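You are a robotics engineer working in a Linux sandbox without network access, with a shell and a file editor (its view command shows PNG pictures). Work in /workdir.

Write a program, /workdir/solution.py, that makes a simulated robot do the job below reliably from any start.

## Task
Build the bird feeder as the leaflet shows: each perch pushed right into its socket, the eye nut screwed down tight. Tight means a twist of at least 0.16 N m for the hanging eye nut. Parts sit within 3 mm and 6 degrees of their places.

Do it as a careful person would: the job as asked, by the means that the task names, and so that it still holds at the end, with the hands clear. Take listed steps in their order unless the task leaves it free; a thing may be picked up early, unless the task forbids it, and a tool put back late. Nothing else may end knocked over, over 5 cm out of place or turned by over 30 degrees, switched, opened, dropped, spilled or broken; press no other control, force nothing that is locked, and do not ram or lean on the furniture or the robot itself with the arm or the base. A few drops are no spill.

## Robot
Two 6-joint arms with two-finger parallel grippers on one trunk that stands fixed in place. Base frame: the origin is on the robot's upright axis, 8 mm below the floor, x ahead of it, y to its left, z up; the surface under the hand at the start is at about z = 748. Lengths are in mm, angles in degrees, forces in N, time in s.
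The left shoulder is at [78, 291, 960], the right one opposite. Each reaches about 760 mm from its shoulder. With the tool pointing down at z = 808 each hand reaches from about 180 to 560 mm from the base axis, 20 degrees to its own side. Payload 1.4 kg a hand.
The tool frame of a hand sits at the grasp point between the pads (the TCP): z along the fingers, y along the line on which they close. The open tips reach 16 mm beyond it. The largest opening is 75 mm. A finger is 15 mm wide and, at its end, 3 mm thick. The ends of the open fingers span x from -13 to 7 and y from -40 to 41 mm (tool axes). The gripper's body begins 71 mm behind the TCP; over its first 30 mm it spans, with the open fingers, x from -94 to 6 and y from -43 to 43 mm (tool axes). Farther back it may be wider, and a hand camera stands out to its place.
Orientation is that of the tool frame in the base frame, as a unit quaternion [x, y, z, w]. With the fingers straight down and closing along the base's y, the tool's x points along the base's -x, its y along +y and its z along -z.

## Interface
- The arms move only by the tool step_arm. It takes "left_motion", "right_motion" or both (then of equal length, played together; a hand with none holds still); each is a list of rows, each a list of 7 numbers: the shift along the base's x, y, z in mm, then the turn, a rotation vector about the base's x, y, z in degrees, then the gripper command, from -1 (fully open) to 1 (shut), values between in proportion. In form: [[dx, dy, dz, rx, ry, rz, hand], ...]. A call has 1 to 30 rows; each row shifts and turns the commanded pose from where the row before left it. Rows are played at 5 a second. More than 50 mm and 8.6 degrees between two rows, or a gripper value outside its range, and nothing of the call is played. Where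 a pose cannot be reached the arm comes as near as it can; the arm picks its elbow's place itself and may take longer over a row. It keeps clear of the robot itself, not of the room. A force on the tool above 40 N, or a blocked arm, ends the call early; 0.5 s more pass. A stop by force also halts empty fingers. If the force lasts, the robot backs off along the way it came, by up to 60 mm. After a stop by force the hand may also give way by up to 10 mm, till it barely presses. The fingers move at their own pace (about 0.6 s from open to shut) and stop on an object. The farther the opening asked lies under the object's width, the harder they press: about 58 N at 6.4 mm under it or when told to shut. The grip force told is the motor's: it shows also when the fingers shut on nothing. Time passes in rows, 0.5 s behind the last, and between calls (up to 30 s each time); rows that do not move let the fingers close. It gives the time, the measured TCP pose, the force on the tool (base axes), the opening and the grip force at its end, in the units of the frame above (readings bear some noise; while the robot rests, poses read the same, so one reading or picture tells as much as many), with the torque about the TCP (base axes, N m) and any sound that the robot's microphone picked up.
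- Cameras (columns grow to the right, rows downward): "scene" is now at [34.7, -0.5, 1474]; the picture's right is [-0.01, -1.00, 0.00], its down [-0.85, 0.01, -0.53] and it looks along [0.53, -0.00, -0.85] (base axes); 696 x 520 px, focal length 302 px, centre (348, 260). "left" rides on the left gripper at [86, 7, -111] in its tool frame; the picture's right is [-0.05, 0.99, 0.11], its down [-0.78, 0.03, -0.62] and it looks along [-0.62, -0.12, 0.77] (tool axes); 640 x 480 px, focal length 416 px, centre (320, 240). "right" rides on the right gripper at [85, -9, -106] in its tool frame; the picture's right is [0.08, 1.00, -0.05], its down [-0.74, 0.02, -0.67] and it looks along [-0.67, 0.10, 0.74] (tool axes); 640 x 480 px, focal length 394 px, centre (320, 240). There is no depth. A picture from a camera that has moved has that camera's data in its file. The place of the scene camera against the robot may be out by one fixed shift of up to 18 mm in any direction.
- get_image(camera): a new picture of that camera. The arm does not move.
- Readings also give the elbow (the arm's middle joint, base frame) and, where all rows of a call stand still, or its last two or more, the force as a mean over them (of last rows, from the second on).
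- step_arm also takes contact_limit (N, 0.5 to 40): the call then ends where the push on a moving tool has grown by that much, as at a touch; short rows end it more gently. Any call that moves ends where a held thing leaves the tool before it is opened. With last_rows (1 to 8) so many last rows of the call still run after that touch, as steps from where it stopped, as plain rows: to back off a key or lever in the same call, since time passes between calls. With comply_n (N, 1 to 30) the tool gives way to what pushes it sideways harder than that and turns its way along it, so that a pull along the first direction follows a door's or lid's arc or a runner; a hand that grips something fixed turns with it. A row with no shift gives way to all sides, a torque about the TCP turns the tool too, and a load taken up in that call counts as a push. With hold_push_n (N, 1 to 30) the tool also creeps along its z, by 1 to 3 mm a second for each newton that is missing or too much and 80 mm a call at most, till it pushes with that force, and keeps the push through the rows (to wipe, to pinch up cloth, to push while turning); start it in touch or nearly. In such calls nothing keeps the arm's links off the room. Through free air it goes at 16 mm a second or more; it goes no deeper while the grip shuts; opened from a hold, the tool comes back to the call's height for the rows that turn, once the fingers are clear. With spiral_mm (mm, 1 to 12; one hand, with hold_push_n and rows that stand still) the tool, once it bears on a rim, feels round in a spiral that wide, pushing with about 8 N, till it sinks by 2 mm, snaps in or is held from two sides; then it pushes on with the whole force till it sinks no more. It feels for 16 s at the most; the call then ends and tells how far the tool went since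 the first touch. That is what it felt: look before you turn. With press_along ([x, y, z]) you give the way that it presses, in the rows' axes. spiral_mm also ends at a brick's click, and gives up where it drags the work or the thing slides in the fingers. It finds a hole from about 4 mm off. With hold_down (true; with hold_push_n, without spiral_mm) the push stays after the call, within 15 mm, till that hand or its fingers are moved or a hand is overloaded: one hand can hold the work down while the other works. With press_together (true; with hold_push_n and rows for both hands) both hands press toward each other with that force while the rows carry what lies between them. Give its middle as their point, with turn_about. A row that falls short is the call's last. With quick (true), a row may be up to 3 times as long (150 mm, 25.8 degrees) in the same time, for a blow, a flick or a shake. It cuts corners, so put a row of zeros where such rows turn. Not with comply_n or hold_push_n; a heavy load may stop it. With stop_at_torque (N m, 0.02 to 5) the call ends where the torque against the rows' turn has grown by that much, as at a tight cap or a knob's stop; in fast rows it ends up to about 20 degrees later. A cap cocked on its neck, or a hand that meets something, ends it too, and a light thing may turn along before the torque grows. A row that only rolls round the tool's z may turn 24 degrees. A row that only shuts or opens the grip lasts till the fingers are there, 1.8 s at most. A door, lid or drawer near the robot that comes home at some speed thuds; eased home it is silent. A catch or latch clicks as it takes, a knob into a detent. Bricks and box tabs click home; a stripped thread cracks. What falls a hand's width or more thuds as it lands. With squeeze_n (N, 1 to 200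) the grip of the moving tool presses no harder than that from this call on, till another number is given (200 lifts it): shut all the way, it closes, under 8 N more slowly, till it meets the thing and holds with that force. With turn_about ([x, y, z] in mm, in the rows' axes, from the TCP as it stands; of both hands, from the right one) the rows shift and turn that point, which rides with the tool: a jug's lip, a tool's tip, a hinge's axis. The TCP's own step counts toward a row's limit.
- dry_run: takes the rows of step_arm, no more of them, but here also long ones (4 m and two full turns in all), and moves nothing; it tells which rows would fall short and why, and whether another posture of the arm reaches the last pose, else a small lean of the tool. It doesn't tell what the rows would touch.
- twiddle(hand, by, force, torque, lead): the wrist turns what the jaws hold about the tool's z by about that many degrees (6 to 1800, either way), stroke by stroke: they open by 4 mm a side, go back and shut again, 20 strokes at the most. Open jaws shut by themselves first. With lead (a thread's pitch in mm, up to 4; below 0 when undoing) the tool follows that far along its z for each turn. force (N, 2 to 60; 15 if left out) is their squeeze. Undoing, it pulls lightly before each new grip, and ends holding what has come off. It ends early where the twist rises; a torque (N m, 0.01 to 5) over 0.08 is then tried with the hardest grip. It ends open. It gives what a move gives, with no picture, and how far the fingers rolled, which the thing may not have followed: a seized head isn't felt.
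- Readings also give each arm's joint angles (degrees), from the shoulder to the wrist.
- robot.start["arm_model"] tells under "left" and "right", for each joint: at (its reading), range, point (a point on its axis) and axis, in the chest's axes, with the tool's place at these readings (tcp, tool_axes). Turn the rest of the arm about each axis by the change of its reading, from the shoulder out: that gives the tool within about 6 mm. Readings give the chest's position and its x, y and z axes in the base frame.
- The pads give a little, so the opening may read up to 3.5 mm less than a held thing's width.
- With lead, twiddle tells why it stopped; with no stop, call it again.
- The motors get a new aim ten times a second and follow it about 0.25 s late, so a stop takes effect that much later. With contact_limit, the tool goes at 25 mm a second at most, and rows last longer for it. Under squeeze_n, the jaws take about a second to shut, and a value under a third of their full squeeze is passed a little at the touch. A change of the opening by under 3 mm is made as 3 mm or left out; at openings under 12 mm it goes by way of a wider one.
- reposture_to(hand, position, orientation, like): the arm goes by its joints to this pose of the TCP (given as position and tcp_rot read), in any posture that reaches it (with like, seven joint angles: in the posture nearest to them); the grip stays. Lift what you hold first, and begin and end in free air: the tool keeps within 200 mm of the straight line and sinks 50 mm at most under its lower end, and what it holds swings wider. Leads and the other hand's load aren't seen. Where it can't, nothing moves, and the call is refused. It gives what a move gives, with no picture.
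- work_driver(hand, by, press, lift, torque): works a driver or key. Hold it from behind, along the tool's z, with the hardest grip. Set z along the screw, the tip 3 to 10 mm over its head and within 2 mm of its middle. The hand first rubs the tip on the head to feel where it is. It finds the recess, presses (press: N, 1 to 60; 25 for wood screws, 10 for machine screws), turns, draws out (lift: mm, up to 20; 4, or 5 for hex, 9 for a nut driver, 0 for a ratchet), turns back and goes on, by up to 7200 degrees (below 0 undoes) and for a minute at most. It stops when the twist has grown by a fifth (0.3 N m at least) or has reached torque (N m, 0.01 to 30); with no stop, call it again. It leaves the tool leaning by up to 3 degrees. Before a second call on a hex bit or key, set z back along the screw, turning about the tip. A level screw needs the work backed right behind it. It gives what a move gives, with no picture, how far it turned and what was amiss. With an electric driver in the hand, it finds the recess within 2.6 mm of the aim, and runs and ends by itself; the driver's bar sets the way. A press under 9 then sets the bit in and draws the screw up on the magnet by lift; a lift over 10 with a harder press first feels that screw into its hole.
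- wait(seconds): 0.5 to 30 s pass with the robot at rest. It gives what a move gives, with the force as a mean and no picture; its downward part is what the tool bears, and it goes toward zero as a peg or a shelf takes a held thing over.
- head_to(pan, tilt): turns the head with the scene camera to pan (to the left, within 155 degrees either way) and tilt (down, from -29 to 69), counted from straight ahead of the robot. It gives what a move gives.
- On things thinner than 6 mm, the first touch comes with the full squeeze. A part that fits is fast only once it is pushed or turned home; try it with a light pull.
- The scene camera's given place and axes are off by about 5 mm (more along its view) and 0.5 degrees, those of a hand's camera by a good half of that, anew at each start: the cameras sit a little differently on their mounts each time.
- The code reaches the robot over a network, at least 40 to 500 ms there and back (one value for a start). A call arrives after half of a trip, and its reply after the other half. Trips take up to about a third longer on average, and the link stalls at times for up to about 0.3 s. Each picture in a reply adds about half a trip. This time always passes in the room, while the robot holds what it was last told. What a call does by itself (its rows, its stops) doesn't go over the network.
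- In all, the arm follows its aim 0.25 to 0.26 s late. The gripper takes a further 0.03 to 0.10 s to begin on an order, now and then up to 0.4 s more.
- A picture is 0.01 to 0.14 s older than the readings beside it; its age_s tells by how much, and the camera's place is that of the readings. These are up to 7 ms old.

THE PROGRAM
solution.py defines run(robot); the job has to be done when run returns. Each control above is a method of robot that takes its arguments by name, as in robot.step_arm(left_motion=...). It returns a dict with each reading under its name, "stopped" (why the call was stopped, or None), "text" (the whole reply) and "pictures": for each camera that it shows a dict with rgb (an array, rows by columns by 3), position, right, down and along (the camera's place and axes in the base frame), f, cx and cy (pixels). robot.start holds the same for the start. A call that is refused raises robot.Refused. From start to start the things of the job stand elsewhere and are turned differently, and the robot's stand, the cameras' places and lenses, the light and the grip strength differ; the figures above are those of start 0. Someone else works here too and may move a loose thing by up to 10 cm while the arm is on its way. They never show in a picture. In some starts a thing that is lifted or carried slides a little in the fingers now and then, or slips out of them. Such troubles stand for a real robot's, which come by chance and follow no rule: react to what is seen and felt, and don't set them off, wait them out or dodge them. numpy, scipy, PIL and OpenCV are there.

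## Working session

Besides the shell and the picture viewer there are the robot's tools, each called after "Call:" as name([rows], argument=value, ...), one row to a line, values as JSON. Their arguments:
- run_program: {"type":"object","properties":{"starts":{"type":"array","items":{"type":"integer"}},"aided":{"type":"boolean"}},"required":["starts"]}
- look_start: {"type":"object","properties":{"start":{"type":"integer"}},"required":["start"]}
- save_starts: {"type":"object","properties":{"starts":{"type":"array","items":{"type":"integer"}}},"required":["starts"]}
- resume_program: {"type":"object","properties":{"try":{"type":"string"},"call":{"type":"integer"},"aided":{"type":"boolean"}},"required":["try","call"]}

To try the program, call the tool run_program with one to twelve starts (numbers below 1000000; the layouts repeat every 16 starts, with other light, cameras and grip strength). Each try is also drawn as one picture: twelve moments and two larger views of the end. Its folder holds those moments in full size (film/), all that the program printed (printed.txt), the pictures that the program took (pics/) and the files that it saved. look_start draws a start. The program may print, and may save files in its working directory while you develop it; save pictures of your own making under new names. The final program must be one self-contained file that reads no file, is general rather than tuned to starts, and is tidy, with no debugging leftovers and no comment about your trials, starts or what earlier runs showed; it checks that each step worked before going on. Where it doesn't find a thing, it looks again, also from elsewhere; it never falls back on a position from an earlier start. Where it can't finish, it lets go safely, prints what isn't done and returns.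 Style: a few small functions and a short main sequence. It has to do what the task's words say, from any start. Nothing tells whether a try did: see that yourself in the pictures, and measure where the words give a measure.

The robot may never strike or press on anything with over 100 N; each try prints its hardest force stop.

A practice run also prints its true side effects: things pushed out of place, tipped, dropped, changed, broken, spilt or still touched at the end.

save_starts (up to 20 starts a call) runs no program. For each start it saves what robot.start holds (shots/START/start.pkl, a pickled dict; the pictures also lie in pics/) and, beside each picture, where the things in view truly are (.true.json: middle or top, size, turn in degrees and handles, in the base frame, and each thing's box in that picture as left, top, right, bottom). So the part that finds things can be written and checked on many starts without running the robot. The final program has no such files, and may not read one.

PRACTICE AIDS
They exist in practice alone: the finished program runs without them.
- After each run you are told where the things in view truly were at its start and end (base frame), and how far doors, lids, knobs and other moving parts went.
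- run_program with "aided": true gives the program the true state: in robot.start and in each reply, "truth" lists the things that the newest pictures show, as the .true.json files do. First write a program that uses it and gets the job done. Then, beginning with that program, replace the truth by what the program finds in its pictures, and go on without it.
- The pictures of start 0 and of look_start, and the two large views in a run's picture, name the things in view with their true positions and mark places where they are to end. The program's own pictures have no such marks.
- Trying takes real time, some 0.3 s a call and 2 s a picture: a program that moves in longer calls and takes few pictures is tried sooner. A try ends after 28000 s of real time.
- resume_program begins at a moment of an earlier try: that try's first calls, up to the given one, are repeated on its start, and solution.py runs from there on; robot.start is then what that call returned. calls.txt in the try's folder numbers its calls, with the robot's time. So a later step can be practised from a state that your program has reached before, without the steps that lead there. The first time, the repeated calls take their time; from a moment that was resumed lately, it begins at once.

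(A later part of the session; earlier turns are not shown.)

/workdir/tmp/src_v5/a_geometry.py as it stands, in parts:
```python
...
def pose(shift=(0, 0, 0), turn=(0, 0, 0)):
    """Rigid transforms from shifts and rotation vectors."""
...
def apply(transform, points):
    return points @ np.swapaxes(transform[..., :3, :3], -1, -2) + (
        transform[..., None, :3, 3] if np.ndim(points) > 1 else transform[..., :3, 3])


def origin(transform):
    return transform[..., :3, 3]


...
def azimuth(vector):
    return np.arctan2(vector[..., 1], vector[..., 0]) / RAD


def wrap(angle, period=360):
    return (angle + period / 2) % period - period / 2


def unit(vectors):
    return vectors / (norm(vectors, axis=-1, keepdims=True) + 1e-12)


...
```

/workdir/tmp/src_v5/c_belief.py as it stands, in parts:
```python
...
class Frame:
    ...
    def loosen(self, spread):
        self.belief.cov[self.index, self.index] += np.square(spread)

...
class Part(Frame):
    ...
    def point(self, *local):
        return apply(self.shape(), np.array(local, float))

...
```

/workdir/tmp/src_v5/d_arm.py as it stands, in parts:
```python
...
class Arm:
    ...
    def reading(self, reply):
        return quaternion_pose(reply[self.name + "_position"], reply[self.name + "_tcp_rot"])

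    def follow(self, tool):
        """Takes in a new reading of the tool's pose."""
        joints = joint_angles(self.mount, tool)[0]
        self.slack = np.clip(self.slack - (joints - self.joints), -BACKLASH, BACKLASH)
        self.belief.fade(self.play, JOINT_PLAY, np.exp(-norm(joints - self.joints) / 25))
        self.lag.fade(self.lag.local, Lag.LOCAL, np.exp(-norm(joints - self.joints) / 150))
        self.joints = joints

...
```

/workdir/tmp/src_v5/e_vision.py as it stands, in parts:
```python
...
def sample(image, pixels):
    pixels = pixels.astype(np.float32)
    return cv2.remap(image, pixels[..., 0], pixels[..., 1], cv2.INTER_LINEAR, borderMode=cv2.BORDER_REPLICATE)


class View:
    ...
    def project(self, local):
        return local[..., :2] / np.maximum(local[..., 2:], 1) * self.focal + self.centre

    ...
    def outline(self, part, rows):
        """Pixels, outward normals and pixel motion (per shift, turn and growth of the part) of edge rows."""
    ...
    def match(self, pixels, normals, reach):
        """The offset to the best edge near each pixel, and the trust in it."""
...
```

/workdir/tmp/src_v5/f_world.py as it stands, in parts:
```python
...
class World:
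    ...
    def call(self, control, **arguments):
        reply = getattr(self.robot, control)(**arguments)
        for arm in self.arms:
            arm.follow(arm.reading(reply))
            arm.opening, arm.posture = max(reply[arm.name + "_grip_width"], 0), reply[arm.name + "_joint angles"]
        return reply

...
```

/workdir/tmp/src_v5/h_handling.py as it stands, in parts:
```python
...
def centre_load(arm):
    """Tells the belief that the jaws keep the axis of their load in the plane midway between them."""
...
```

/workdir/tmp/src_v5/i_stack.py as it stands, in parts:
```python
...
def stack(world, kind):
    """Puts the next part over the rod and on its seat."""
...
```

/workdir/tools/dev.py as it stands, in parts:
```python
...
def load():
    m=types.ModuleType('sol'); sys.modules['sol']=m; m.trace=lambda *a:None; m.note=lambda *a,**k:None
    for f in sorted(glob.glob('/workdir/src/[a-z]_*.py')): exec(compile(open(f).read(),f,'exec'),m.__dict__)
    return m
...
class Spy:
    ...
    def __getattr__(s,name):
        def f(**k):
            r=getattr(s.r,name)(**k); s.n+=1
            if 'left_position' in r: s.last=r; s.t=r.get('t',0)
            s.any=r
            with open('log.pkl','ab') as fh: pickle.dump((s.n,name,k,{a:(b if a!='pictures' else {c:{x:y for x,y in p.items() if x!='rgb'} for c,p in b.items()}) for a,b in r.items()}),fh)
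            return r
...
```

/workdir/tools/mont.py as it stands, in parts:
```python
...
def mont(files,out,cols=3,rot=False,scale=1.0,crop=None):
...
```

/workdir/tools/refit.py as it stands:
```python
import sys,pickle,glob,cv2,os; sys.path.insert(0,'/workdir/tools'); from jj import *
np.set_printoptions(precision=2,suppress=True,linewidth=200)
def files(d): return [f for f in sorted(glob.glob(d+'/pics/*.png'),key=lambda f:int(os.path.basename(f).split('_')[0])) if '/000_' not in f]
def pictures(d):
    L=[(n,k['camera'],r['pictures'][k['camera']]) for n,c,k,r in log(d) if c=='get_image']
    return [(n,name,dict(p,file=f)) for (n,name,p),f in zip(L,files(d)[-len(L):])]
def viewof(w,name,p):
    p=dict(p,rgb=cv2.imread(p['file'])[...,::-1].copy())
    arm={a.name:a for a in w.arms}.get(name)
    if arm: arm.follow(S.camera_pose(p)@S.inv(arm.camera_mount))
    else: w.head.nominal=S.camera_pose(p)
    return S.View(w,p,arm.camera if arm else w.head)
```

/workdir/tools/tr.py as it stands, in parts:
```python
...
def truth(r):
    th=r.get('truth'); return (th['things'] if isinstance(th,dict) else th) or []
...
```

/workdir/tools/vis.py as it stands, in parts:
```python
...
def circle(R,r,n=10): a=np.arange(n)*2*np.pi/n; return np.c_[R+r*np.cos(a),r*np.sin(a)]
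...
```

Call:
run_program(starts=[96,97,98,99,100,101,102,103,104,105,106,107], aided=true)

```text
start 96: the program ran to its end; ended at 49 s after 34 calls; force stops 0; side effects: none; picture: runs/033_start96/film.png
truly, at the start (base frame, mm): feeder base middle [489.0, 36.0, 872.0], turned -95.0 degrees; seed cone middle [506.0, 286.0, 766.0], turned -88.0 degrees; port ring middle [655.0, 134.0, 777.0], turned 169.0 degrees; wooden perch middle [252.0, -49.0, 765.0], turned 51.0 degrees; wooden perch middle [282.0, -73.0, 765.0], turned 56.0 degrees; seed tube middle [401.0, 169.0, 773.0], turned -105.0 degrees; port ring middle [740.0, 234.0, 777.0], turned 173.0 degrees; wooden perch middle [311.0, -97.0, 765.0], turned 56.0 degrees; wooden perch middle [341.0, -120.0, 765.0], turned -129.0 degrees; seed tube middle [605.0, 254.0, 773.0], turned -61.0 degrees; tube lid middle [260.0, -267.0, 760.0], turned -158.0 degrees; rain roof middle [444.0, -171.0, 766.0], turned -118.0 degrees; hanging eye nut middle [365.0, -301.0, 756.0], turned 71.0 degrees; perch rest middle [297.0, -85.0, 756.0], turned -129.0 degrees
truly, at the end (base frame, mm): feeder base middle [489.0, 36.0, 872.0], turned -95.0 degrees; seed cone middle [506.0, 286.0, 766.0], turned -88.0 degrees; port ring middle [655.0, 134.0, 777.0], turned 169.0 degrees; wooden perch middle [252.0, -49.0, 765.0], turned 51.0 degrees; wooden perch middle [282.0, -73.0, 765.0], turned 56.0 degrees; seed tube middle [401.0, 169.0, 773.0], turned -105.0 degrees; port ring middle [740.0, 234.0, 777.0], turned 173.0 degrees; wooden perch middle [311.0, -97.0, 765.0], turned 56.0 degrees; wooden perch middle [341.0, -120.0, 765.0], turned -129.0 degrees; seed tube middle [605.0,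 254.0, 773.0], turned -61.0 degrees; tube lid middle [260.0, -267.0, 760.0], turned -158.0 degrees; rain roof middle [444.0, -171.0, 766.0], turned -118.0 degrees; hanging eye nut middle [365.0, -301.0, 756.0], turned 71.0 degrees

start 97: the program ran to its end; ended at 51 s after 34 calls; force stops 0; side effects: none; picture: runs/033_start97/film.png
truly, at the start (base frame, mm): feeder base middle [434.0, 95.0, 861.0], turned -92.0 degrees; seed cone middle [541.0, 338.0, 759.0], turned 156.0 degrees; port ring middle [755.0, 127.0, 770.0], turned 33.0 degrees; wooden perch middle [308.0, -173.0, 758.0], turned 52.0 degrees; wooden perch middle [338.0, -197.0, 758.0], turned -128.0 degrees; seed tube middle [554.0, -6.0, 767.0], turned -105.0 degrees; port ring middle [677.0, 252.0, 770.0], turned 76.0 degrees; wooden perch middle [368.0, -220.0, 758.0], turned -128.0 degrees; wooden perch middle [398.0, -243.0, 758.0], turned -128.0 degrees; seed tube middle [661.0, 49.0, 767.0], turned 75.0 degrees; tube lid middle [248.0, -391.0, 754.0], turned -1.0 degrees; rain roof middle [537.0, -166.0, 760.0], turned -12.0 degrees; hanging eye nut middle [493.0, -286.0, 750.0], turned 129.0 degrees; perch rest middle [353.0, -208.0, 750.0], turned -128.0 degrees
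truly, at the end (base frame, mm): feeder base middle [434.0, 95.0, 861.0], turned -92.0 degrees; seed cone middle [541.0, 338.0, 759.0], turned 156.0 degrees; port ring middle [755.0, 127.0, 770.0], turned 33.0 degrees; wooden perch middle [308.0, -173.0, 758.0], turned 52.0 degrees; wooden perch middle [338.0, -197.0, 758.0], turned -128.0 degrees; seed tube middle [554.0, -6.0, 767.0], turned -105.0 degrees; port ring middle [677.0, 252.0, 770.0], turned 76.0 degrees; wooden perch middle [368.0, -220.0, 758.0], turned -128.0 degrees; wooden perch middle [398.0, -243.0, 758.0], turned -128.0 degrees; seed tube middle [661.0, 49.0, 767.0], turned 75.0 degrees; tube lid middle [248.0, -391.0, 754.0], turned -1.0 degrees; rain roof middle [537.0, -166.0, 760.0], turned -12.0 degrees; hanging eye nut middle [493.0, -286.0, 750.0], turned 129.0 degrees

start 98: the program ran to its end; ended at 53 s after 34 calls; force stops 0; side effects: none; picture: runs/033_start98/film.png
truly, at the start (base frame, mm): feeder base middle [492.0, 113.0, 861.0], turned 3.0 degrees; seed cone middle [430.0, 407.0, 757.0], turned -165.0 degrees; port ring middle [544.0, 505.0, 768.0], turned 66.0 degrees; wooden perch middle [431.0, -48.0, 755.0], turned 104.0 degrees; wooden perch middle [465.0, -30.0, 755.0], turned 99.0 degrees; seed tube middle [367.0, 202.0, 764.0], turned -98.0 degrees; port ring middle [575.0, 369.0, 768.0], turned -57.0 degrees; wooden perch middle [498.0, -12.0, 754.0], turned 88.0 degrees; wooden perch middle [537.0, -19.0, 755.0], turned 99.0 degrees; seed tube middle [563.0, -261.0, 764.0], turned -146.0 degrees; tube lid middle [471.0, 269.0, 751.0], turned 9.0 degrees; rain roof middle [638.0, -26.0, 757.0], turned -87.0 degrees; hanging eye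 nut middle [574.0, -158.0, 747.0], turned -18.0 degrees; perch rest middle [483.0, -28.0, 747.0], turned -81.0 degrees
truly, at the end (base frame, mm): feeder base middle [492.0, 113.0, 861.0], turned 3.0 degrees; seed cone middle [430.0, 407.0, 757.0], turned -165.0 degrees; port ring middle [544.0, 505.0, 768.0], turned 66.0 degrees; wooden perch middle [431.0, -48.0, 755.0], turned 104.0 degrees; wooden perch middle [465.0, -30.0, 755.0], turned 99.0 degrees; seed tube middle [367.0, 202.0, 764.0], turned -98.0 degrees; port ring middle [575.0, 369.0, 768.0], turned -57.0 degrees; wooden perch middle [498.0, -12.0, 754.0], turned 88.0 degrees; wooden perch middle [537.0, -19.0, 755.0], turned 99.0 degrees; seed tube middle [563.0, -261.0, 764.0], turned -146.0 degrees; tube lid middle [471.0, 269.0, 751.0], turned 9.0 degrees; rain roof middle [638.0, -26.0, 757.0], turned -87.0 degrees; hanging eye nut middle [574.0, -158.0, 747.0], turned -18.0 degrees

start 99: the program ran to its end; ended at 49 s after 34 calls; force stops 0; side effects: none; picture: runs/033_start99/film.png
truly, at the start (base frame, mm): feeder base middle [528.0, 56.0, 877.0], turned 102.0 degrees; seed cone middle [348.0, 401.0, 766.0], turned 148.0 degrees; port ring middle [538.0, 329.0, 778.0], turned 7.0 degrees; wooden perch middle [415.0, -125.0, 763.0], turned -93.0 degrees; wooden perch middle [452.0, -127.0, 763.0], turned 87.0 degrees; seed tube middle [483.0, 235.0, 774.0], turned 26.0 degrees; port ring middle [490.0, 419.0, 778.0], turned 49.0 degrees; wooden perch middle [489.0, -129.0, 763.0], turned -93.0 degrees; wooden perch middle [527.0, -131.0, 763.0], turned -91.0 degrees; seed tube middle [445.0, 526.0, 774.0], turned -17.0 degrees; tube lid middle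 [607.0, -241.0, 760.0], turned -165.0 degrees; rain roof middle [435.0, -279.0, 767.0], turned 172.0 degrees; hanging eye nut middle [601.0, -124.0, 756.0], turned -21.0 degrees; perch rest middle [471.0, -128.0, 755.0], turned -93.0 degrees
truly, at the end (base frame, mm): feeder base middle [528.0, 56.0, 877.0], turned 102.0 degrees; seed cone middle [348.0, 401.0, 766.0], turned 148.0 degrees; port ring middle [538.0, 329.0, 778.0], turned 7.0 degrees; wooden perch middle [415.0, -125.0, 763.0], turned -93.0 degrees; wooden perch middle [452.0, -127.0, 763.0], turned 87.0 degrees; seed tube middle [483.0, 235.0, 774.0], turned 26.0 degrees; port ring middle [490.0, 419.0, 778.0], turned 49.0 degrees; wooden perch middle [489.0, -129.0, 763.0], turned -93.0 degrees; wooden perch middle [527.0, -131.0, 763.0], turned -91.0 degrees; seed tube middle [445.0, 526.0, 774.0], turned -17.0 degrees; tube lid middle [607.0, -241.0, 760.0], turned -165.0 degrees; rain roof middle [435.0, -279.0, 767.0], turned 172.0 degrees; hanging eye nut middle [601.0, -124.0, 756.0], turned -21.0 degrees

start 100: the program ran to its end; ended at 56 s after 34 calls; force stops 0; side effects: none; picture: runs/033_start100/film.png
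truly, at the start (base frame, mm): feeder base middle [366.0, 108.0, 860.0], turned 155.0 degrees; seed cone middle [290.0, 362.0, 759.0], turned -154.0 degrees; port ring middle [401.0, 233.0, 770.0], turned 10.0 degrees; wooden perch middle [289.0, -93.0, 758.0], turned -91.0 degrees; wooden perch middle [327.0, -93.0, 758.0], turned 90.0 degrees; seed tube middle [410.0, 338.0, 766.0], turned -41.0 degrees; port ring middle [543.0, 163.0, 770.0], turned -8.0 degrees; wooden perch middle [366.0, -93.0, 758.0], turned 90.0 degrees; wooden perch middle [405.0, -93.0, 758.0], turned -90.0 degrees; seed tube middle [378.0, 466.0, 766.0], turned -98.0 degrees; tube lid middle [334.0, -221.0, 753.0], turned -171.0 degrees; rain roof middle [551.0, -13.0, 759.0], turned 153.0 degrees; hanging eye nut middle [498.0, -200.0, 749.0], turned 50.0 degrees; perch rest middle [347.0, -93.0, 750.0], turned -90.0 degrees
truly, at the end (base frame, mm): feeder base middle [366.0, 108.0, 860.0], turned 155.0 degrees; seed cone middle [290.0, 362.0, 759.0], turned -154.0 degrees; port ring middle [401.0, 233.0, 770.0], turned 10.0 degrees; wooden perch middle [289.0, -93.0, 758.0], turned -91.0 degrees; wooden perch middle [327.0, -93.0, 758.0], turned 90.0 degrees; seed tube middle [410.0, 338.0, 766.0], turned -41.0 degrees; port ring middle [543.0, 163.0, 770.0], turned -8.0 degrees; wooden perch middle [366.0, -93.0, 758.0], turned 90.0 degrees; wooden perch middle [405.0, -93.0, 758.0], turned -90.0 degrees; seed tube middle [378.0, 466.0, 766.0], turned -98.0 degrees; tube lid middle [334.0, -221.0, 753.0], turned -171.0 degrees; rain roof middle [551.0, -13.0, 759.0], turned 153.0 degrees; hanging eye nut middle [498.0, -200.0, 749.0], turned 50.0 degrees

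start 101: the program ran to its end; ended at 52 s after 34 calls; force stops 0; side effects: none; picture: runs/033_start101/film.png
truly, at the start (base frame, mm): feeder base middle [456.0, -102.0, 863.0], turned 160.0 degrees; seed cone middle [420.0, 133.0, 754.0], turned -34.0 degrees; port ring middle [641.0, 149.0, 766.0], turned -70.0 degrees; wooden perch middle [374.0, -235.0, 753.0], turned 83.0 degrees; wooden perch middle [408.0, -240.0, 753.0], turned -101.0 degrees; seed tube middle [577.0, 6.0, 762.0], turned 85.0 degrees; port ring middle [702.0, -70.0, 766.0], turned 54.0 degrees; wooden perch middle [442.0, -244.0, 753.0], turned 83.0 degrees; wooden perch middle [476.0, -249.0, 753.0], turned 86.0 degrees; seed tube middle [454.0, 275.0, 762.0], turned -53.0 degrees; tube lid middle [640.0, -408.0, 748.0], turned -140.0 degrees; rain roof middle [621.0, -209.0, 755.0], turned -7.0 degrees; hanging eye nut middle [508.0, -394.0, 744.0], turned -52.0 degrees; perch rest middle [425.0, -242.0, 744.0], turned -97.0 degrees
truly, at the end (base frame, mm): feeder base middle [456.0, -102.0, 863.0], turned 160.0 degrees; seed cone middle [420.0, 133.0, 754.0], turned -34.0 degrees; port ring middle [641.0, 149.0, 766.0], turned -70.0 degrees; wooden perch middle [374.0, -235.0, 753.0], turned 83.0 degrees; wooden perch middle [408.0, -240.0, 753.0], turned -101.0 degrees; seed tube middle [577.0, 6.0, 762.0], turned 85.0 degrees; port ring middle [702.0, -70.0, 766.0], turned 54.0 degrees; wooden perch middle [442.0, -244.0, 753.0], turned 83.0 degrees; wooden perch middle [476.0, -249.0, 753.0], turned 86.0 degrees; seed tube middle [454.0, 275.0, 762.0], turned -53.0 degrees; tube lid middle [640.0, -408.0, 748.0], turned -140.0 degrees; rain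 roof middle [621.0, -209.0, 755.0], turned -7.0 degrees; hanging eye nut middle [508.0, -394.0, 744.0], turned -52.0 degrees

start 102: the program ran to its end; ended at 51 s after 34 calls; force stops 0; side effects: none; picture: runs/033_start102/film.png
truly, at the start (base frame, mm): feeder base middle [468.0, 106.0, 863.0], turned -19.0 degrees; seed cone middle [470.0, 240.0, 761.0], turned 110.0 degrees; port ring middle [494.0, 347.0, 772.0], turned -8.0 degrees; wooden perch middle [367.0, -160.0, 760.0], turned 83.0 degrees; wooden perch middle [406.0, -157.0, 760.0], turned 83.0 degrees; seed tube middle [371.0, 282.0, 768.0], turned 53.0 degrees; port ring middle [569.0, 298.0, 772.0], turned -104.0 degrees; wooden perch middle [442.0, -161.0, 760.0], turned -97.0 degrees; wooden perch middle [478.0, -165.0, 760.0], turned -97.0 degrees; seed tube middle [388.0, 447.0, 768.0], turned 16.0 degrees; tube lid middle [482.0, -275.0, 756.0], turned -40.0 degrees; rain roof middle [588.0, -110.0, 761.0], turned -44.0 degrees; hanging eye nut middle [706.0, -214.0, 752.0], turned -15.0 degrees; perch rest middle [424.0, -159.0, 752.0], turned -97.0 degrees
truly, at the end (base frame, mm): feeder base middle [468.0, 106.0, 863.0], turned -19.0 degrees; seed cone middle [470.0, 240.0, 761.0], turned 110.0 degrees; port ring middle [494.0, 347.0, 772.0], turned -8.0 degrees; wooden perch middle [367.0, -160.0, 760.0], turned 83.0 degrees; wooden perch middle [406.0, -157.0, 760.0], turned 83.0 degrees; seed tube middle [371.0, 282.0, 768.0], turned 53.0 degrees; port ring middle [569.0, 298.0, 772.0], turned -104.0 degrees; wooden perch middle [442.0, -161.0, 760.0], turned -97.0 degrees; wooden perch middle [478.0, -165.0, 760.0], turned -97.0 degrees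; seed tube middle [388.0, 447.0, 768.0], turned 16.0 degrees; tube lid middle [482.0, -275.0, 756.0], turned -40.0 degrees; rain roof middle [588.0, -110.0, 761.0], turned -44.0 degrees; hanging eye nut middle [706.0, -214.0, 752.0], turned -15.0 degrees

start 103: the program ran to its end; ended at 50 s after 34 calls; force stops 0; side effects: none; picture: runs/033_start103/film.png
truly, at the start (base frame, mm): feeder base middle [504.0, -155.0, 858.0], turned -117.0 degrees; seed cone middle [341.0, -185.0, 756.0], turned -103.0 degrees; port ring middle [480.0, 238.0, 768.0], turned -62.0 degrees; wooden perch middle [336.0, -286.0, 756.0], turned 77.0 degrees; wooden perch middle [369.0, -294.0, 756.0], turned 77.0 degrees; seed tube middle [692.0, -189.0, 764.0], turned 159.0 degrees; port ring middle [686.0, 80.0, 768.0], turned 63.0 degrees; wooden perch middle [402.0, -301.0, 756.0], turned 74.0 degrees; wooden perch middle [435.0, -309.0, 756.0], turned 77.0 degrees; seed tube middle [487.0, 59.0, 764.0], turned 119.0 degrees; tube lid middle [536.0, -495.0, 751.0], turned 65.0 degrees; rain roof middle [583.0, -313.0, 757.0], turned 179.0 degrees; hanging eye nut middle [380.0, -392.0, 747.0], turned 102.0 degrees; perch rest middle [385.0, -298.0, 748.0], turned -103.0 degrees
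truly, at the end (base frame, mm): feeder base middle [504.0, -155.0, 858.0], turned -117.0 degrees; seed cone middle [341.0, -185.0, 756.0], turned -103.0 degrees; port ring middle [480.0, 238.0, 768.0], turned -62.0 degrees; wooden perch middle [336.0, -286.0, 756.0], turned 77.0 degrees; wooden perch middle [369.0, -294.0, 756.0], turned 77.0 degrees; seed tube middle [692.0, -189.0, 764.0], turned 159.0 degrees; port ring middle [686.0, 80.0, 768.0], turned 63.0 degrees; wooden perch middle [402.0, -301.0, 756.0], turned 74.0 degrees; wooden perch middle [435.0, -309.0, 756.0], turned 77.0 degrees; seed tube middle [487.0, 59.0, 764.0], turned 119.0 degrees; tube lid middle [536.0, -495.0, 751.0], turned 65.0 degrees; rain roof middle [583.0, -313.0, 757.0], turned 179.0 degrees; hanging eye nut middle [380.0, -392.0, 747.0], turned 102.0 degrees

start 104: the program ran to its end; ended at 61 s after 34 calls; force stops 0; side effects: none; picture: runs/033_start104/film.png
truly, at the start (base frame, mm): feeder base middle [534.0, -105.0, 878.0], turned -14.0 degrees; seed cone middle [387.0, 74.0, 767.0], turned -107.0 degrees; port ring middle [477.0, 95.0, 779.0], turned -38.0 degrees; wooden perch middle [327.0, -226.0, 765.0], turned 76.0 degrees; wooden perch middle [360.0, -235.0, 765.0], turned 76.0 degrees; seed tube middle [725.0, 28.0, 775.0], turned 140.0 degrees; port ring middle [523.0, 262.0, 779.0], turned 159.0 degrees; wooden perch middle [393.0, -243.0, 765.0], turned -107.0 degrees; wooden perch middle [426.0, -251.0, 765.0], turned 76.0 degrees; seed tube middle [477.0, 389.0, 775.0], turned -90.0 degrees; tube lid middle [321.0, -405.0, 761.0], turned -110.0 degrees; rain roof middle [562.0, -343.0, 767.0], turned -88.0 degrees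; hanging eye nut middle [432.0, -337.0, 757.0], turned 95.0 degrees; perch rest middle [376.0, -239.0, 756.0], turned -104.0 degrees
truly, at the end (base frame, mm): feeder base middle [534.0, -105.0, 878.0], turned -14.0 degrees; seed cone middle [387.0, 74.0, 767.0], turned -107.0 degrees; port ring middle [477.0, 95.0, 779.0], turned -38.0 degrees; wooden perch middle [327.0, -226.0, 765.0], turned 76.0 degrees; wooden perch middle [360.0, -235.0, 765.0], turned 76.0 degrees; seed tube middle [725.0, 28.0, 775.0], turned 140.0 degrees; port ring middle [523.0, 262.0, 779.0], turned 159.0 degrees; wooden perch middle [393.0, -243.0, 765.0], turned -107.0 degrees; wooden perch middle [426.0, -251.0, 765.0], turned 76.0 degrees; seed tube middle [477.0, 389.0, 775.0], turned -90.0 degrees; tube lid middle [321.0, -405.0, 761.0], turned -110.0 degrees; rain roof middle [562.0, -343.0, 767.0], turned -88.0 degrees; hanging eye nut middle [432.0, -337.0, 757.0], turned 95.0 degrees

start 105: the program ran to its end; ended at 53 s after 34 calls; force stops 0; side effects: none; picture: runs/033_start105/film.png
truly, at the start (base frame, mm): feeder base middle [607.0, -66.0, 869.0], turned 177.0 degrees; seed cone middle [458.0, 197.0, 764.0], turned 119.0 degrees; port ring middle [586.0, 106.0, 776.0], turned 92.0 degrees; wooden perch middle [357.0, -230.0, 762.0], turned -94.0 degrees; wooden perch middle [394.0, -232.0, 762.0], turned -94.0 degrees; seed tube middle [425.0, 69.0, 772.0], turned 18.0 degrees; port ring middle [651.0, 257.0, 776.0], turned -111.0 degrees; wooden perch middle [431.0, -235.0, 762.0], turned -91.0 degrees; wooden perch middle [469.0, -237.0, 762.0], turned -94.0 degrees; seed tube middle [493.0, 344.0, 772.0], turned 63.0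 degrees; tube lid middle [439.0, -128.0, 759.0], turned 166.0 degrees; rain roof middle [583.0, -257.0, 765.0], turned -98.0 degrees; hanging eye nut middle [461.0, -367.0, 755.0], turned -15.0 degrees; perch rest middle [413.0, -233.0, 754.0], turned -94.0 degrees
truly, at the end (base frame, mm): feeder base middle [607.0, -66.0, 869.0], turned 177.0 degrees; seed cone middle [458.0, 197.0, 764.0], turned 119.0 degrees; port ring middle [586.0, 106.0, 776.0], turned 92.0 degrees; wooden perch middle [357.0, -230.0, 762.0], turned -94.0 degrees; wooden perch middle [394.0, -232.0, 762.0], turned -94.0 degrees; seed tube middle [425.0, 69.0, 772.0], turned 18.0 degrees; port ring middle [651.0, 257.0, 776.0], turned -111.0 degrees; wooden perch middle [431.0, -235.0, 762.0], turned -91.0 degrees; wooden perch middle [469.0, -237.0, 762.0], turned -94.0 degrees; seed tube middle [493.0, 344.0, 772.0], turned 63.0 degrees; tube lid middle [439.0, -128.0, 759.0], turned 166.0 degrees; rain roof middle [583.0, -257.0, 765.0], turned -98.0 degrees; hanging eye nut middle [461.0, -367.0, 755.0], turned -15.0 degrees

start 106: the program ran to its end; ended at 44 s after 34 calls; force stops 0; side effects: none; picture: runs/033_start106/film.png
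truly, at the start (base frame, mm): feeder base middle [495.0, 115.0, 867.0], turned 114.0 degrees; seed cone middle [356.0, 462.0, 766.0], turned -29.0 degrees; port ring middle [686.0, 51.0, 777.0], turned 51.0 degrees; wooden perch middle [403.0, -45.0, 764.0], turned -73.0 degrees; wooden perch middle [437.0, -36.0, 764.0], turned 105.0 degrees; seed tube middle [612.0, 316.0, 773.0], turned -169.0 degrees; port ring middle [429.0, 323.0, 777.0], turned 169.0 degrees; wooden perch middle [471.0, -27.0, 764.0], turned -71.0 degrees; wooden perch middle [504.0, -18.0, 764.0], turned 105.0 degrees; seed tube middle [486.0, 415.0, 773.0], turned -74.0 degrees; tube lid middle [414.0, -273.0, 761.0], turned 38.0 degrees; rain roof middle [691.0, -199.0, 766.0], turned -82.0 degrees; hanging eye nut middle [684.0, -336.0, 757.0], turned -176.0 degrees; perch rest middle [454.0, -31.0, 756.0], turned -75.0 degrees
truly, at the end (base frame, mm): feeder base middle [495.0, 115.0, 867.0], turned 114.0 degrees; seed cone middle [356.0, 462.0, 766.0], turned -29.0 degrees; port ring middle [686.0, 51.0, 777.0], turned 51.0 degrees; wooden perch middle [403.0, -45.0, 764.0], turned -73.0 degrees; wooden perch middle [437.0, -36.0, 764.0], turned 105.0 degrees; seed tube middle [612.0, 316.0, 773.0], turned -169.0 degrees; port ring middle [429.0, 323.0, 777.0], turned 169.0 degrees; wooden perch middle [471.0, -27.0, 764.0], turned -71.0 degrees; wooden perch middle [504.0, -18.0, 764.0], turned 105.0 degrees; seed tube middle [486.0, 415.0, 773.0], turned -74.0 degrees; tube lid middle [414.0, -273.0, 761.0], turned 38.0 degrees; rain roof middle [691.0, -199.0, 766.0], turned -82.0 degrees; hanging eye nut middle [684.0, -336.0, 757.0], turned -176.0 degrees

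start 107: the program ran to its end; ended at 48 s after 34 calls; force stops 0; side effects: none; picture: runs/033_start107/film.png
truly, at the start (base frame, mm): feeder base middle [592.0, 35.0, 853.0], turned -116.0 degrees; seed cone middle [345.0, -221.0, 748.0], turned 104.0 degrees; port ring middle [468.0, 162.0, 759.0], turned -27.0 degrees; wooden perch middle [366.0, -126.0, 747.0], turned 101.0 degrees; wooden perch middle [400.0, -120.0, 747.0], turned 101.0 degrees; seed tube middle [401.0, 297.0, 755.0], turned -80.0 degrees; port ring middle [509.0, 245.0, 759.0], turned -24.0 degrees; wooden perch middle [434.0, -113.0, 747.0], turned 101.0 degrees; wooden perch middle [468.0, -106.0, 747.0], turned -79.0 degrees; seed tube middle [439.0, 425.0, 755.0], turned -137.0 degrees; tube lid middle [682.0, 179.0, 743.0], turned -58.0 degrees; rain roof middle [605.0, -208.0, 749.0], turned -137.0 degrees; hanging eye nut middle [439.0, -309.0, 739.0], turned -7.0 degrees; perch rest middle [417.0, -116.0, 739.0], turned -79.0 degrees
truly, at the end (base frame, mm): feeder base middle [592.0, 35.0, 853.0], turned -116.0 degrees; seed cone middle [345.0, -221.0, 748.0], turned 104.0 degrees; port ring middle [468.0, 162.0, 759.0], turned -27.0 degrees; wooden perch middle [366.0, -126.0, 747.0], turned 101.0 degrees; wooden perch middle [400.0, -120.0, 747.0], turned 101.0 degrees; seed tube middle [401.0, 297.0, 755.0], turned -80.0 degrees; port ring middle [509.0, 245.0, 759.0], turned -24.0 degrees; wooden perch middle [434.0, -113.0, 747.0], turned 101.0 degrees; wooden perch middle [468.0, -106.0, 747.0], turned -79.0 degrees; seed tube middle [439.0, 425.0, 755.0], turned -137.0 degrees; tube lid middle [682.0, 179.0, 743.0], turned -58.0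 degrees; rain roof middle [605.0, -208.0, 749.0], turned -137.0 degrees; hanging eye nut middle [439.0, -309.0, 739.0], turned -7.0 degrees
```

```bash
cd /workdir && cat > tmp/col.py <<'E'
import sys,zlib; sys.path.insert(0,'/workdir/tools'); from refit import *
out=[]
dirs=sorted(glob.glob('/workdir/runs/033_*'))+sorted(glob.glob('/workdir/runs/032_*'))
for d in dirs[int(sys.argv[1])::2]:
    P={n:(name,p) for n,name,p in pictures(d)}
    V=[]
    with open(d+'/views.pkl','rb') as f:
        while 1:
            try: V.append(pickle.load(f))
            except EOFError: break
    if '032' in d: V=V[:15]+V[15::4]
    for n,name,z in V[1:]:
        if n not in P: continue
        w=pickle.loads(zlib.decompress(z)); v=viewof(w,*P[n]); L=np.log(v.rgb.astype(np.float32)+8)
        for part in w.parts:
            rec=[]; S.trace=lambda v,p,rows,sh,su:rec.append((rows,sh))
            if S.fit(v,part) and rec[0][1]>.7:
                rows=rec[0][0]; rows=rows[rows[:,9]>0]; px,nr,_=v.outline(part,rows)
                size=v.focal/S.norm(S.origin(part.pose())-S.origin(v.camera.pose()))
                out.append((d[-6:],name,part.kind,size,S.sample(L,(px-2*nr)[None])[0],S.sample(L,(px+3*nr)[None])[0]))
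pickle.dump(out,open(f'/workdir/tmp/col{sys.argv[1]}.pkl','wb'))
E
(python3 tmp/col.py 0 & python3 tmp/col.py 1; wait); cat > tmp/col2.py <<'E'
import pickle,numpy as np,cv2
O=sum((pickle.load(open(f'/workdir/tmp/col{i}.pkl','rb')) for i in (0,1)),[])
col=dict(base=(0,100,0),roof=(0,220,0),ring=(120,120,0),lid=(0,0,220),cone=(0,220,240),tube=(255,120,0),nut=(0,120,255),perch=(200,0,200))
ims=[]
for cam in('scene','hand'):
    im=np.full((640,700,3),255,np.uint8); f=lambda r,b:(int(200+r*230),int(130-b*230))
    for g in np.arange(-2,2.1,.5):
        cv2.line(im,f(g,-3),f(g,1),(220,220,220)); cv2.line(im,f(-1,g),f(3,g),(220,220,220)); cv2.putText(im,str(g),f(g,.45),0,.4,0); cv2.putText(im,str(g),f(-.85,g),0,.4,0)
    for d,name,k,size,i,o in O:
        if (name=='scene')==(cam=='scene') and k in('cone','lid','nut'):
            m=np.median(o-o[:,1:2],0); cv2.drawMarker(im,f(m[0],m[2]),(130,130,130),0,5)
    for d,name,k,size,i,o in O:
        if (name=='scene')==(cam=='scene'):
            m=np.median(i-i[:,1:2],0); cv2.circle(im,f(m[0],m[2]),2,col[k],-1)
    ims.append(im)
cv2.imwrite('/workdir/tmp/m.png',np.hstack(ims))
np.set_printoptions(precision=2,suppress=True)
for k in col:
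    I=np.vstack([i[::len(i)//20+1] for d,n,kk,s,i,o in O if kk==k and n!='scene'])
    print(k,len(I),'R/G',np.percentile(I[:,0]-I[:,1],(3,15,50,85,97)),'B/G',np.percentile(I[:,2]-I[:,1],(3,15,50,85,97)),'G',np.exp(np.percentile(I[:,1],(3,15,50,85,97))).round()-8)
E
python3 tmp/col2.py
```

```text
base 3961 R/G [-0.47 -0.32 -0.07  0.14  0.24] B/G [-0.62 -0.46 -0.3  -0.1  -0.  ] G [ 33.  57.  89. 126. 186.]
roof 2433 R/G [-0.45 -0.31 -0.16 -0.01  0.13] B/G [-0.66 -0.49 -0.36 -0.22 -0.11] G [ 41.  65.  92. 117. 151.]
ring 5290 R/G [-0.48 -0.34 -0.16  0.02  0.17] B/G [-0.75 -0.56 -0.39 -0.22 -0.11] G [ 27.  44.  67.  99. 128.]
lid 1501 R/G [0.38 0.64 0.89 1.01 1.17] B/G [-0.9  -0.53 -0.22 -0.04  0.07] G [ 20.  38.  61.  87. 134.]
cone 943 R/G [0.06 0.13 0.2  0.3  0.4 ] B/G [-1.56 -1.23 -0.95 -0.64 -0.36] G [ 82. 114. 150. 202. 236.]
tube 2907 R/G [-0.03  0.02  0.1   0.2   0.28] B/G [-0.5  -0.39 -0.23 -0.1  -0.04] G [100. 123. 149. 183. 217.]
nut 1320 R/G [0.07 0.18 0.3  0.43 0.54] B/G [-1.99 -1.57 -0.99 -0.67 -0.35] G [ 51.  70.  97. 149. 209.]
perch 6345 R/G [0.08 0.17 0.27 0.36 0.44] B/G [-0.56 -0.44 -0.33 -0.24 -0.16] G [ 41.  83. 140. 185. 224.]
```

View /workdir/tmp/m.png

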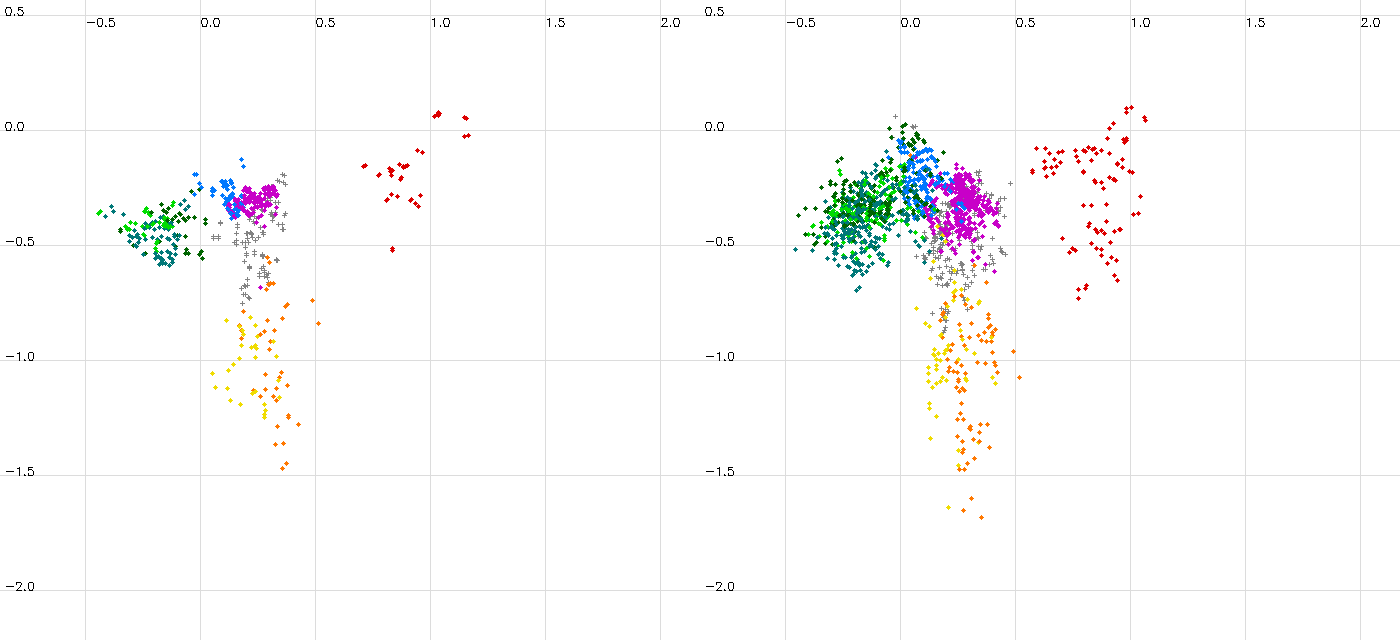

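```bash
cd /workdir && cat tools/mont.py | head -8; python3 - <<'E'
import sys; sys.path.insert(0,'/workdir/tools'); from refit import *; from mont import mont
ims=[]
for n,name,p in pictures('/workdir/runs/033_start101'):
    im=cv2.imread(p['file'])[...,::-1]; im=cv2.resize(im if name=='scene' else im[::-1,::-1],(400,300),interpolation=cv2.INTER_AREA); ims.append(im)
mont(ims,'/workdir/tmp/m.png',4)
E
```

```text
import sys
from PIL import Image, ImageDraw
def mont(files,out,cols=3,rot=False,scale=1.0,crop=None):
    ims=[]
    for f in files:
        im=Image.open(f).convert('RGB') if isinstance(f,str) else Image.fromarray(f)
        if crop: im=im.crop(crop)
        if rot and 'scene' not in str(f): im=im.rotate(180)
```

View /workdir/tmp/m.png

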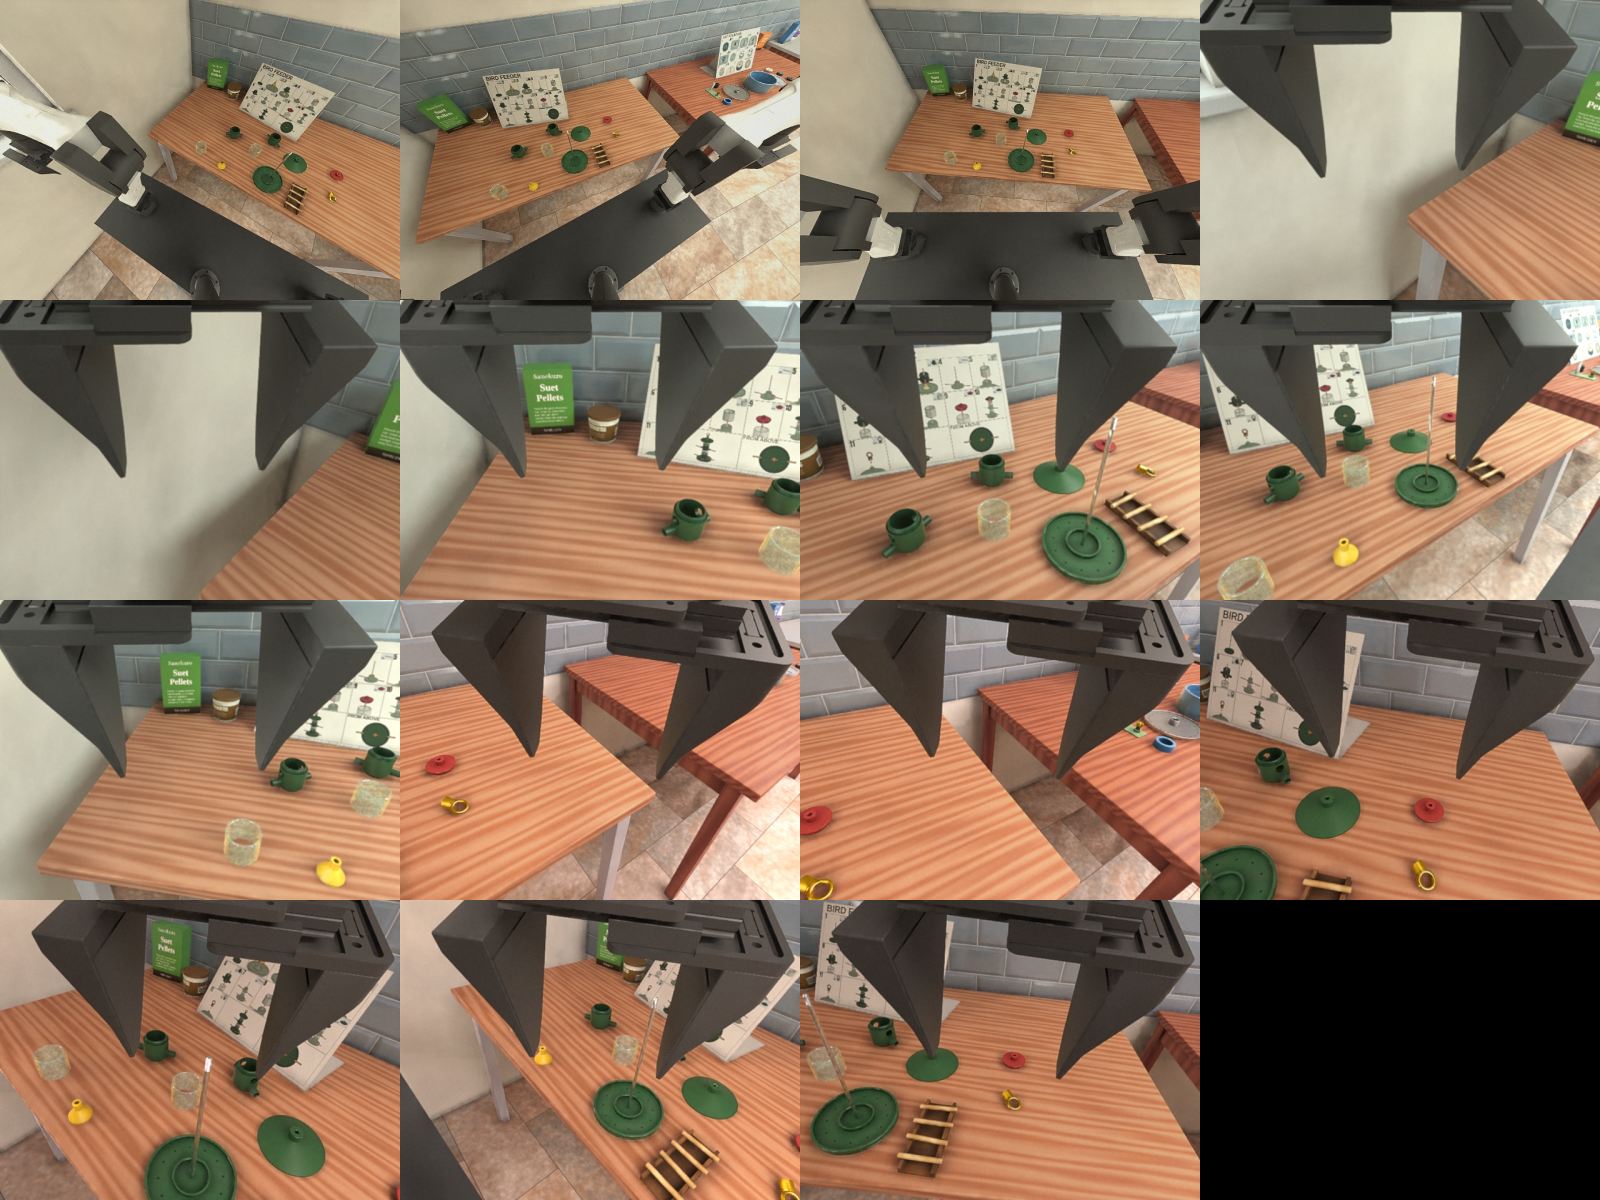

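```bash
cd /workdir && cat >> tools/refit.py <<'E'
def worlds(d):
    import zlib; V={}
    with open(d+'/views.pkl','rb') as f:
        while 1:
            try: n,name,z=pickle.load(f); V[n]=z
            except EOFError: return lambda n: pickle.loads(zlib.decompress(V[n]))
def notes(d):
    import re; return [(int(m[1]),m[2]) for l in open(d+'/notes.txt') for m in [re.match(r'\[(\d+) \S+ \S+ (.*)',l)] if m]
E
cat > tmp/pv.py <<'E'
import sys; sys.path.insert(0,'/workdir/tools'); from refit import *; from tr import truth
R={}
for d in sorted(glob.glob('/workdir/runs/032_*')):
    N=notes(d); W=worlds(d); P={n:(name,p) for n,name,p in pictures(d)}; L={n:(c,k,r) for n,c,k,r in log(d)}
    for i,(n0,t) in enumerate(N):
        if not t.startswith('grip perch'): continue
        nh=[n for n,t in N[i:] if t.startswith('in hand')][0]; nr=[n for n,t in N[i:] if t.startswith('grip ring')][0]; nl=[n for n,t in N[i:] if t.startswith('line up')][0]
        line=f'{d[-7:]} {n0}'
        for var in range(3):
            w=W(nh); arm=[a for a in w.arms if a.load][0]; perch=arm.load; ring=w.stack[-1]; sh=[]
            S.trace=lambda v,p,rows,s,su: sh.append(s) if p is perch else None
            perch.put(arm,perch.pose(),(1.2,1.2,1.2,2,2,2)); S.centre_load(arm)
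            for n in range(nh,nl+1):
                c,k,r=L[n]
                if 'left_position' in r:
                    for a in w.arms: a.follow(a.reading(r)); a.opening=max(r[a.name+'_grip_width'],0)
                if n==nr: w.stack[0].loosen(S.NUDGE/2); ring.loosen((.5,.5,.2,.5,.5,2))
                if c=='get_image':
                    v=viewof(w,*P[n])
                    for p in w.stack: S.fit(v,p)
                    own=v.camera is arm.camera
                    if n>nr and (var==2 or var==1 and not own): perch.loosen([.3]*6); S.centre_load(arm); S.fit(v,perch)
            th=truth(L[nl][2])+truth(L[nl-1][2]); near=lambda name,p:min((t for t in th if t['name']==name),key=lambda t:S.norm(t['centre']-p))
            tp=near('wooden perch',S.origin(perch.pose())); trg=near('port ring',ring.point(0,0,29))
            e=(S.origin(perch.pose())-ring.point(0,0,28.95))-(np.array(tp['centre'])-trg['centre']); ax=S.unit((ring.point(0,0,0)-S.origin(perch.pose()))*(1,1,0))
            dy=S.wrap(S.azimuth(perch.pose()[:3,0])-tp['yaw'],180); e=np.array([e@ax,e@np.cross(S.Z,ax)+35*dy*S.RAD,e[2]]); R.setdefault(var,[]).append(e)
            line+=' | '+' '.join(f'{x:5.1f}' for x in e)+' p%5.1f'%(np.degrees(perch.pose()[2,0])*np.sign(perch.pose()[:3,0]@ax))+' '+' '.join(f'{s:.2f}'[1:] for s in sh[-var:] if var)
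        print(line)
for v in R: print(v,np.mean(R[v],0),np.std(R[v],0))
E
python3 tmp/pv.py
```

```text
_start0 144 |  -1.7  -0.8  -0.6 p -0.9  |  -1.3  -0.7  -0.4 p -0.3 .98 |  -0.5  -0.2  -0.3 p -0.3 .81 .98
_start0 209 |  -0.6   0.2  -0.2 p  0.2  |  -0.3   0.5  -0.9 p -0.0 .00 |  -0.2   0.4  -0.9 p -0.0 .80 .00
_start0 352 |  -0.7   2.1   1.0 p -0.3  |   0.5   0.8   0.3 p -0.3 .00 |  -0.5   0.4   0.1 p -0.0 .78 .00
_start0 406 |   1.0  -0.3  -0.7 p  0.4  |   1.5  -0.3   0.2 p  0.2 .97 |   0.2  -0.7  -1.6 p -1.3 .66 .00
start15 132 |  -0.5   1.5   0.1 p -0.7  |   0.5   0.5  -0.2 p  1.4 .86 |   0.1   0.2  -0.2 p  1.0 .73 .80
start15 199 |   1.2   2.0  -0.9 p  0.2  |   1.6   1.7  -0.2 p  0.4 .99 |   0.8   1.0  -0.3 p  0.3 .80 .96
start15 256 |   1.9   0.9   0.4 p  0.0  |   0.8   1.2   0.4 p  0.1 .98 |  -0.3   0.5   0.4 p  0.1 .74 .98
start15 408 |   2.2  -1.6   1.2 p -0.3  |   0.9   0.2   0.7 p -0.3 .97 |   0.8   0.2   0.6 p -0.2 .81 .98
_start3 132 |  -0.7  -1.4  -2.6 p -0.3  |   0.3  -0.1   0.1 p -0.2 .00 |   0.3  -0.8   0.1 p -0.1 .62 .00
_start3 183 |   1.8  -1.6  -0.9 p  0.4  |  -0.1  -1.4  -0.7 p  0.5 .97 |  -0.1  -1.4  -0.7 p  0.5 .86 .95
_start3 236 |  -0.8  -0.8  -0.7 p  1.0  |   2.7  -5.4  -4.9 p  1.5 .55 |  -0.4  -0.5   0.7 p  1.3 .95 .79
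_start9 127 |   0.8  -0.1   1.5 p -0.9  |  -0.7  -0.6  -0.3 p  0.2 .95 |  -0.5  -0.5   0.1 p -0.5 .78 .94
_start9 175 |  -2.3   0.6   1.4 p -0.1  |  -2.0  -0.2  -0.2 p  0.7 .81 |  -0.0  -0.8   0.0 p  0.6 .84 .78
_start9 309 |  -2.3  -0.3   0.6 p  0.4  |  -2.3  -0.4   0.5 p  0.4  |  -3.3  -1.1   0.4 p  0.3 .94 .93
_start9 353 |  -1.0  -0.2   0.0 p  0.6  |  -0.1   0.1  -0.1 p  0.3 .98 |  -0.7  -0.0   0.0 p  0.4 .97 .75
0 [-0.11  0.03 -0.03] [1.45 1.17 1.05]
1 [ 0.13 -0.26 -0.38] [1.3  1.56 1.29]
2 [-0.3  -0.22 -0.11] [0.92 0.64 0.59]
```

```bash
cd /workdir && cat > tmp/fm.py <<'E'
import sys; sys.path.insert(0,'/workdir/tools'); from refit import *; from mont import mont
ims=[]
for s,i in [(96,2),(98,2),(104,2),(96,6),(103,13),(107,7)]:
    n,name,p=pictures(f'/workdir/runs/033_start{s}')[i]; w=worlds(f'/workdir/runs/033_start{s}')(n); v=viewof(w,name,p)
    L=np.log(cv2.GaussianBlur(v.rgb.astype(np.float32),(0,0),1)+8)
    px=v.project(S.apply(S.inv(v.camera.pose()),S.box(np.arange(400,650,10),np.arange(-200,200,10),[w.level]))); px=px[((px>0)&(px<(640,480))).all(1)]
    T=L-np.median(S.sample(L,px[None])[0],0); R,G,B=T.transpose(2,0,1)
    g=lambda x:np.dstack([np.clip(128+x*200,0,255).astype(np.uint8)]*3)
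    row=[v.rgb,g(G-R),g((R+G)/2-B),g(G)]
    ims+=[cv2.resize(im[90:360,170:530] if name=='scene' else im[::-1,::-1],(360,270),interpolation=cv2.INTER_AREA) for im in row]
mont(ims,'/workdir/tmp/m.png',4)
E
python3 tmp/fm.py
```

```text
(no output)
```

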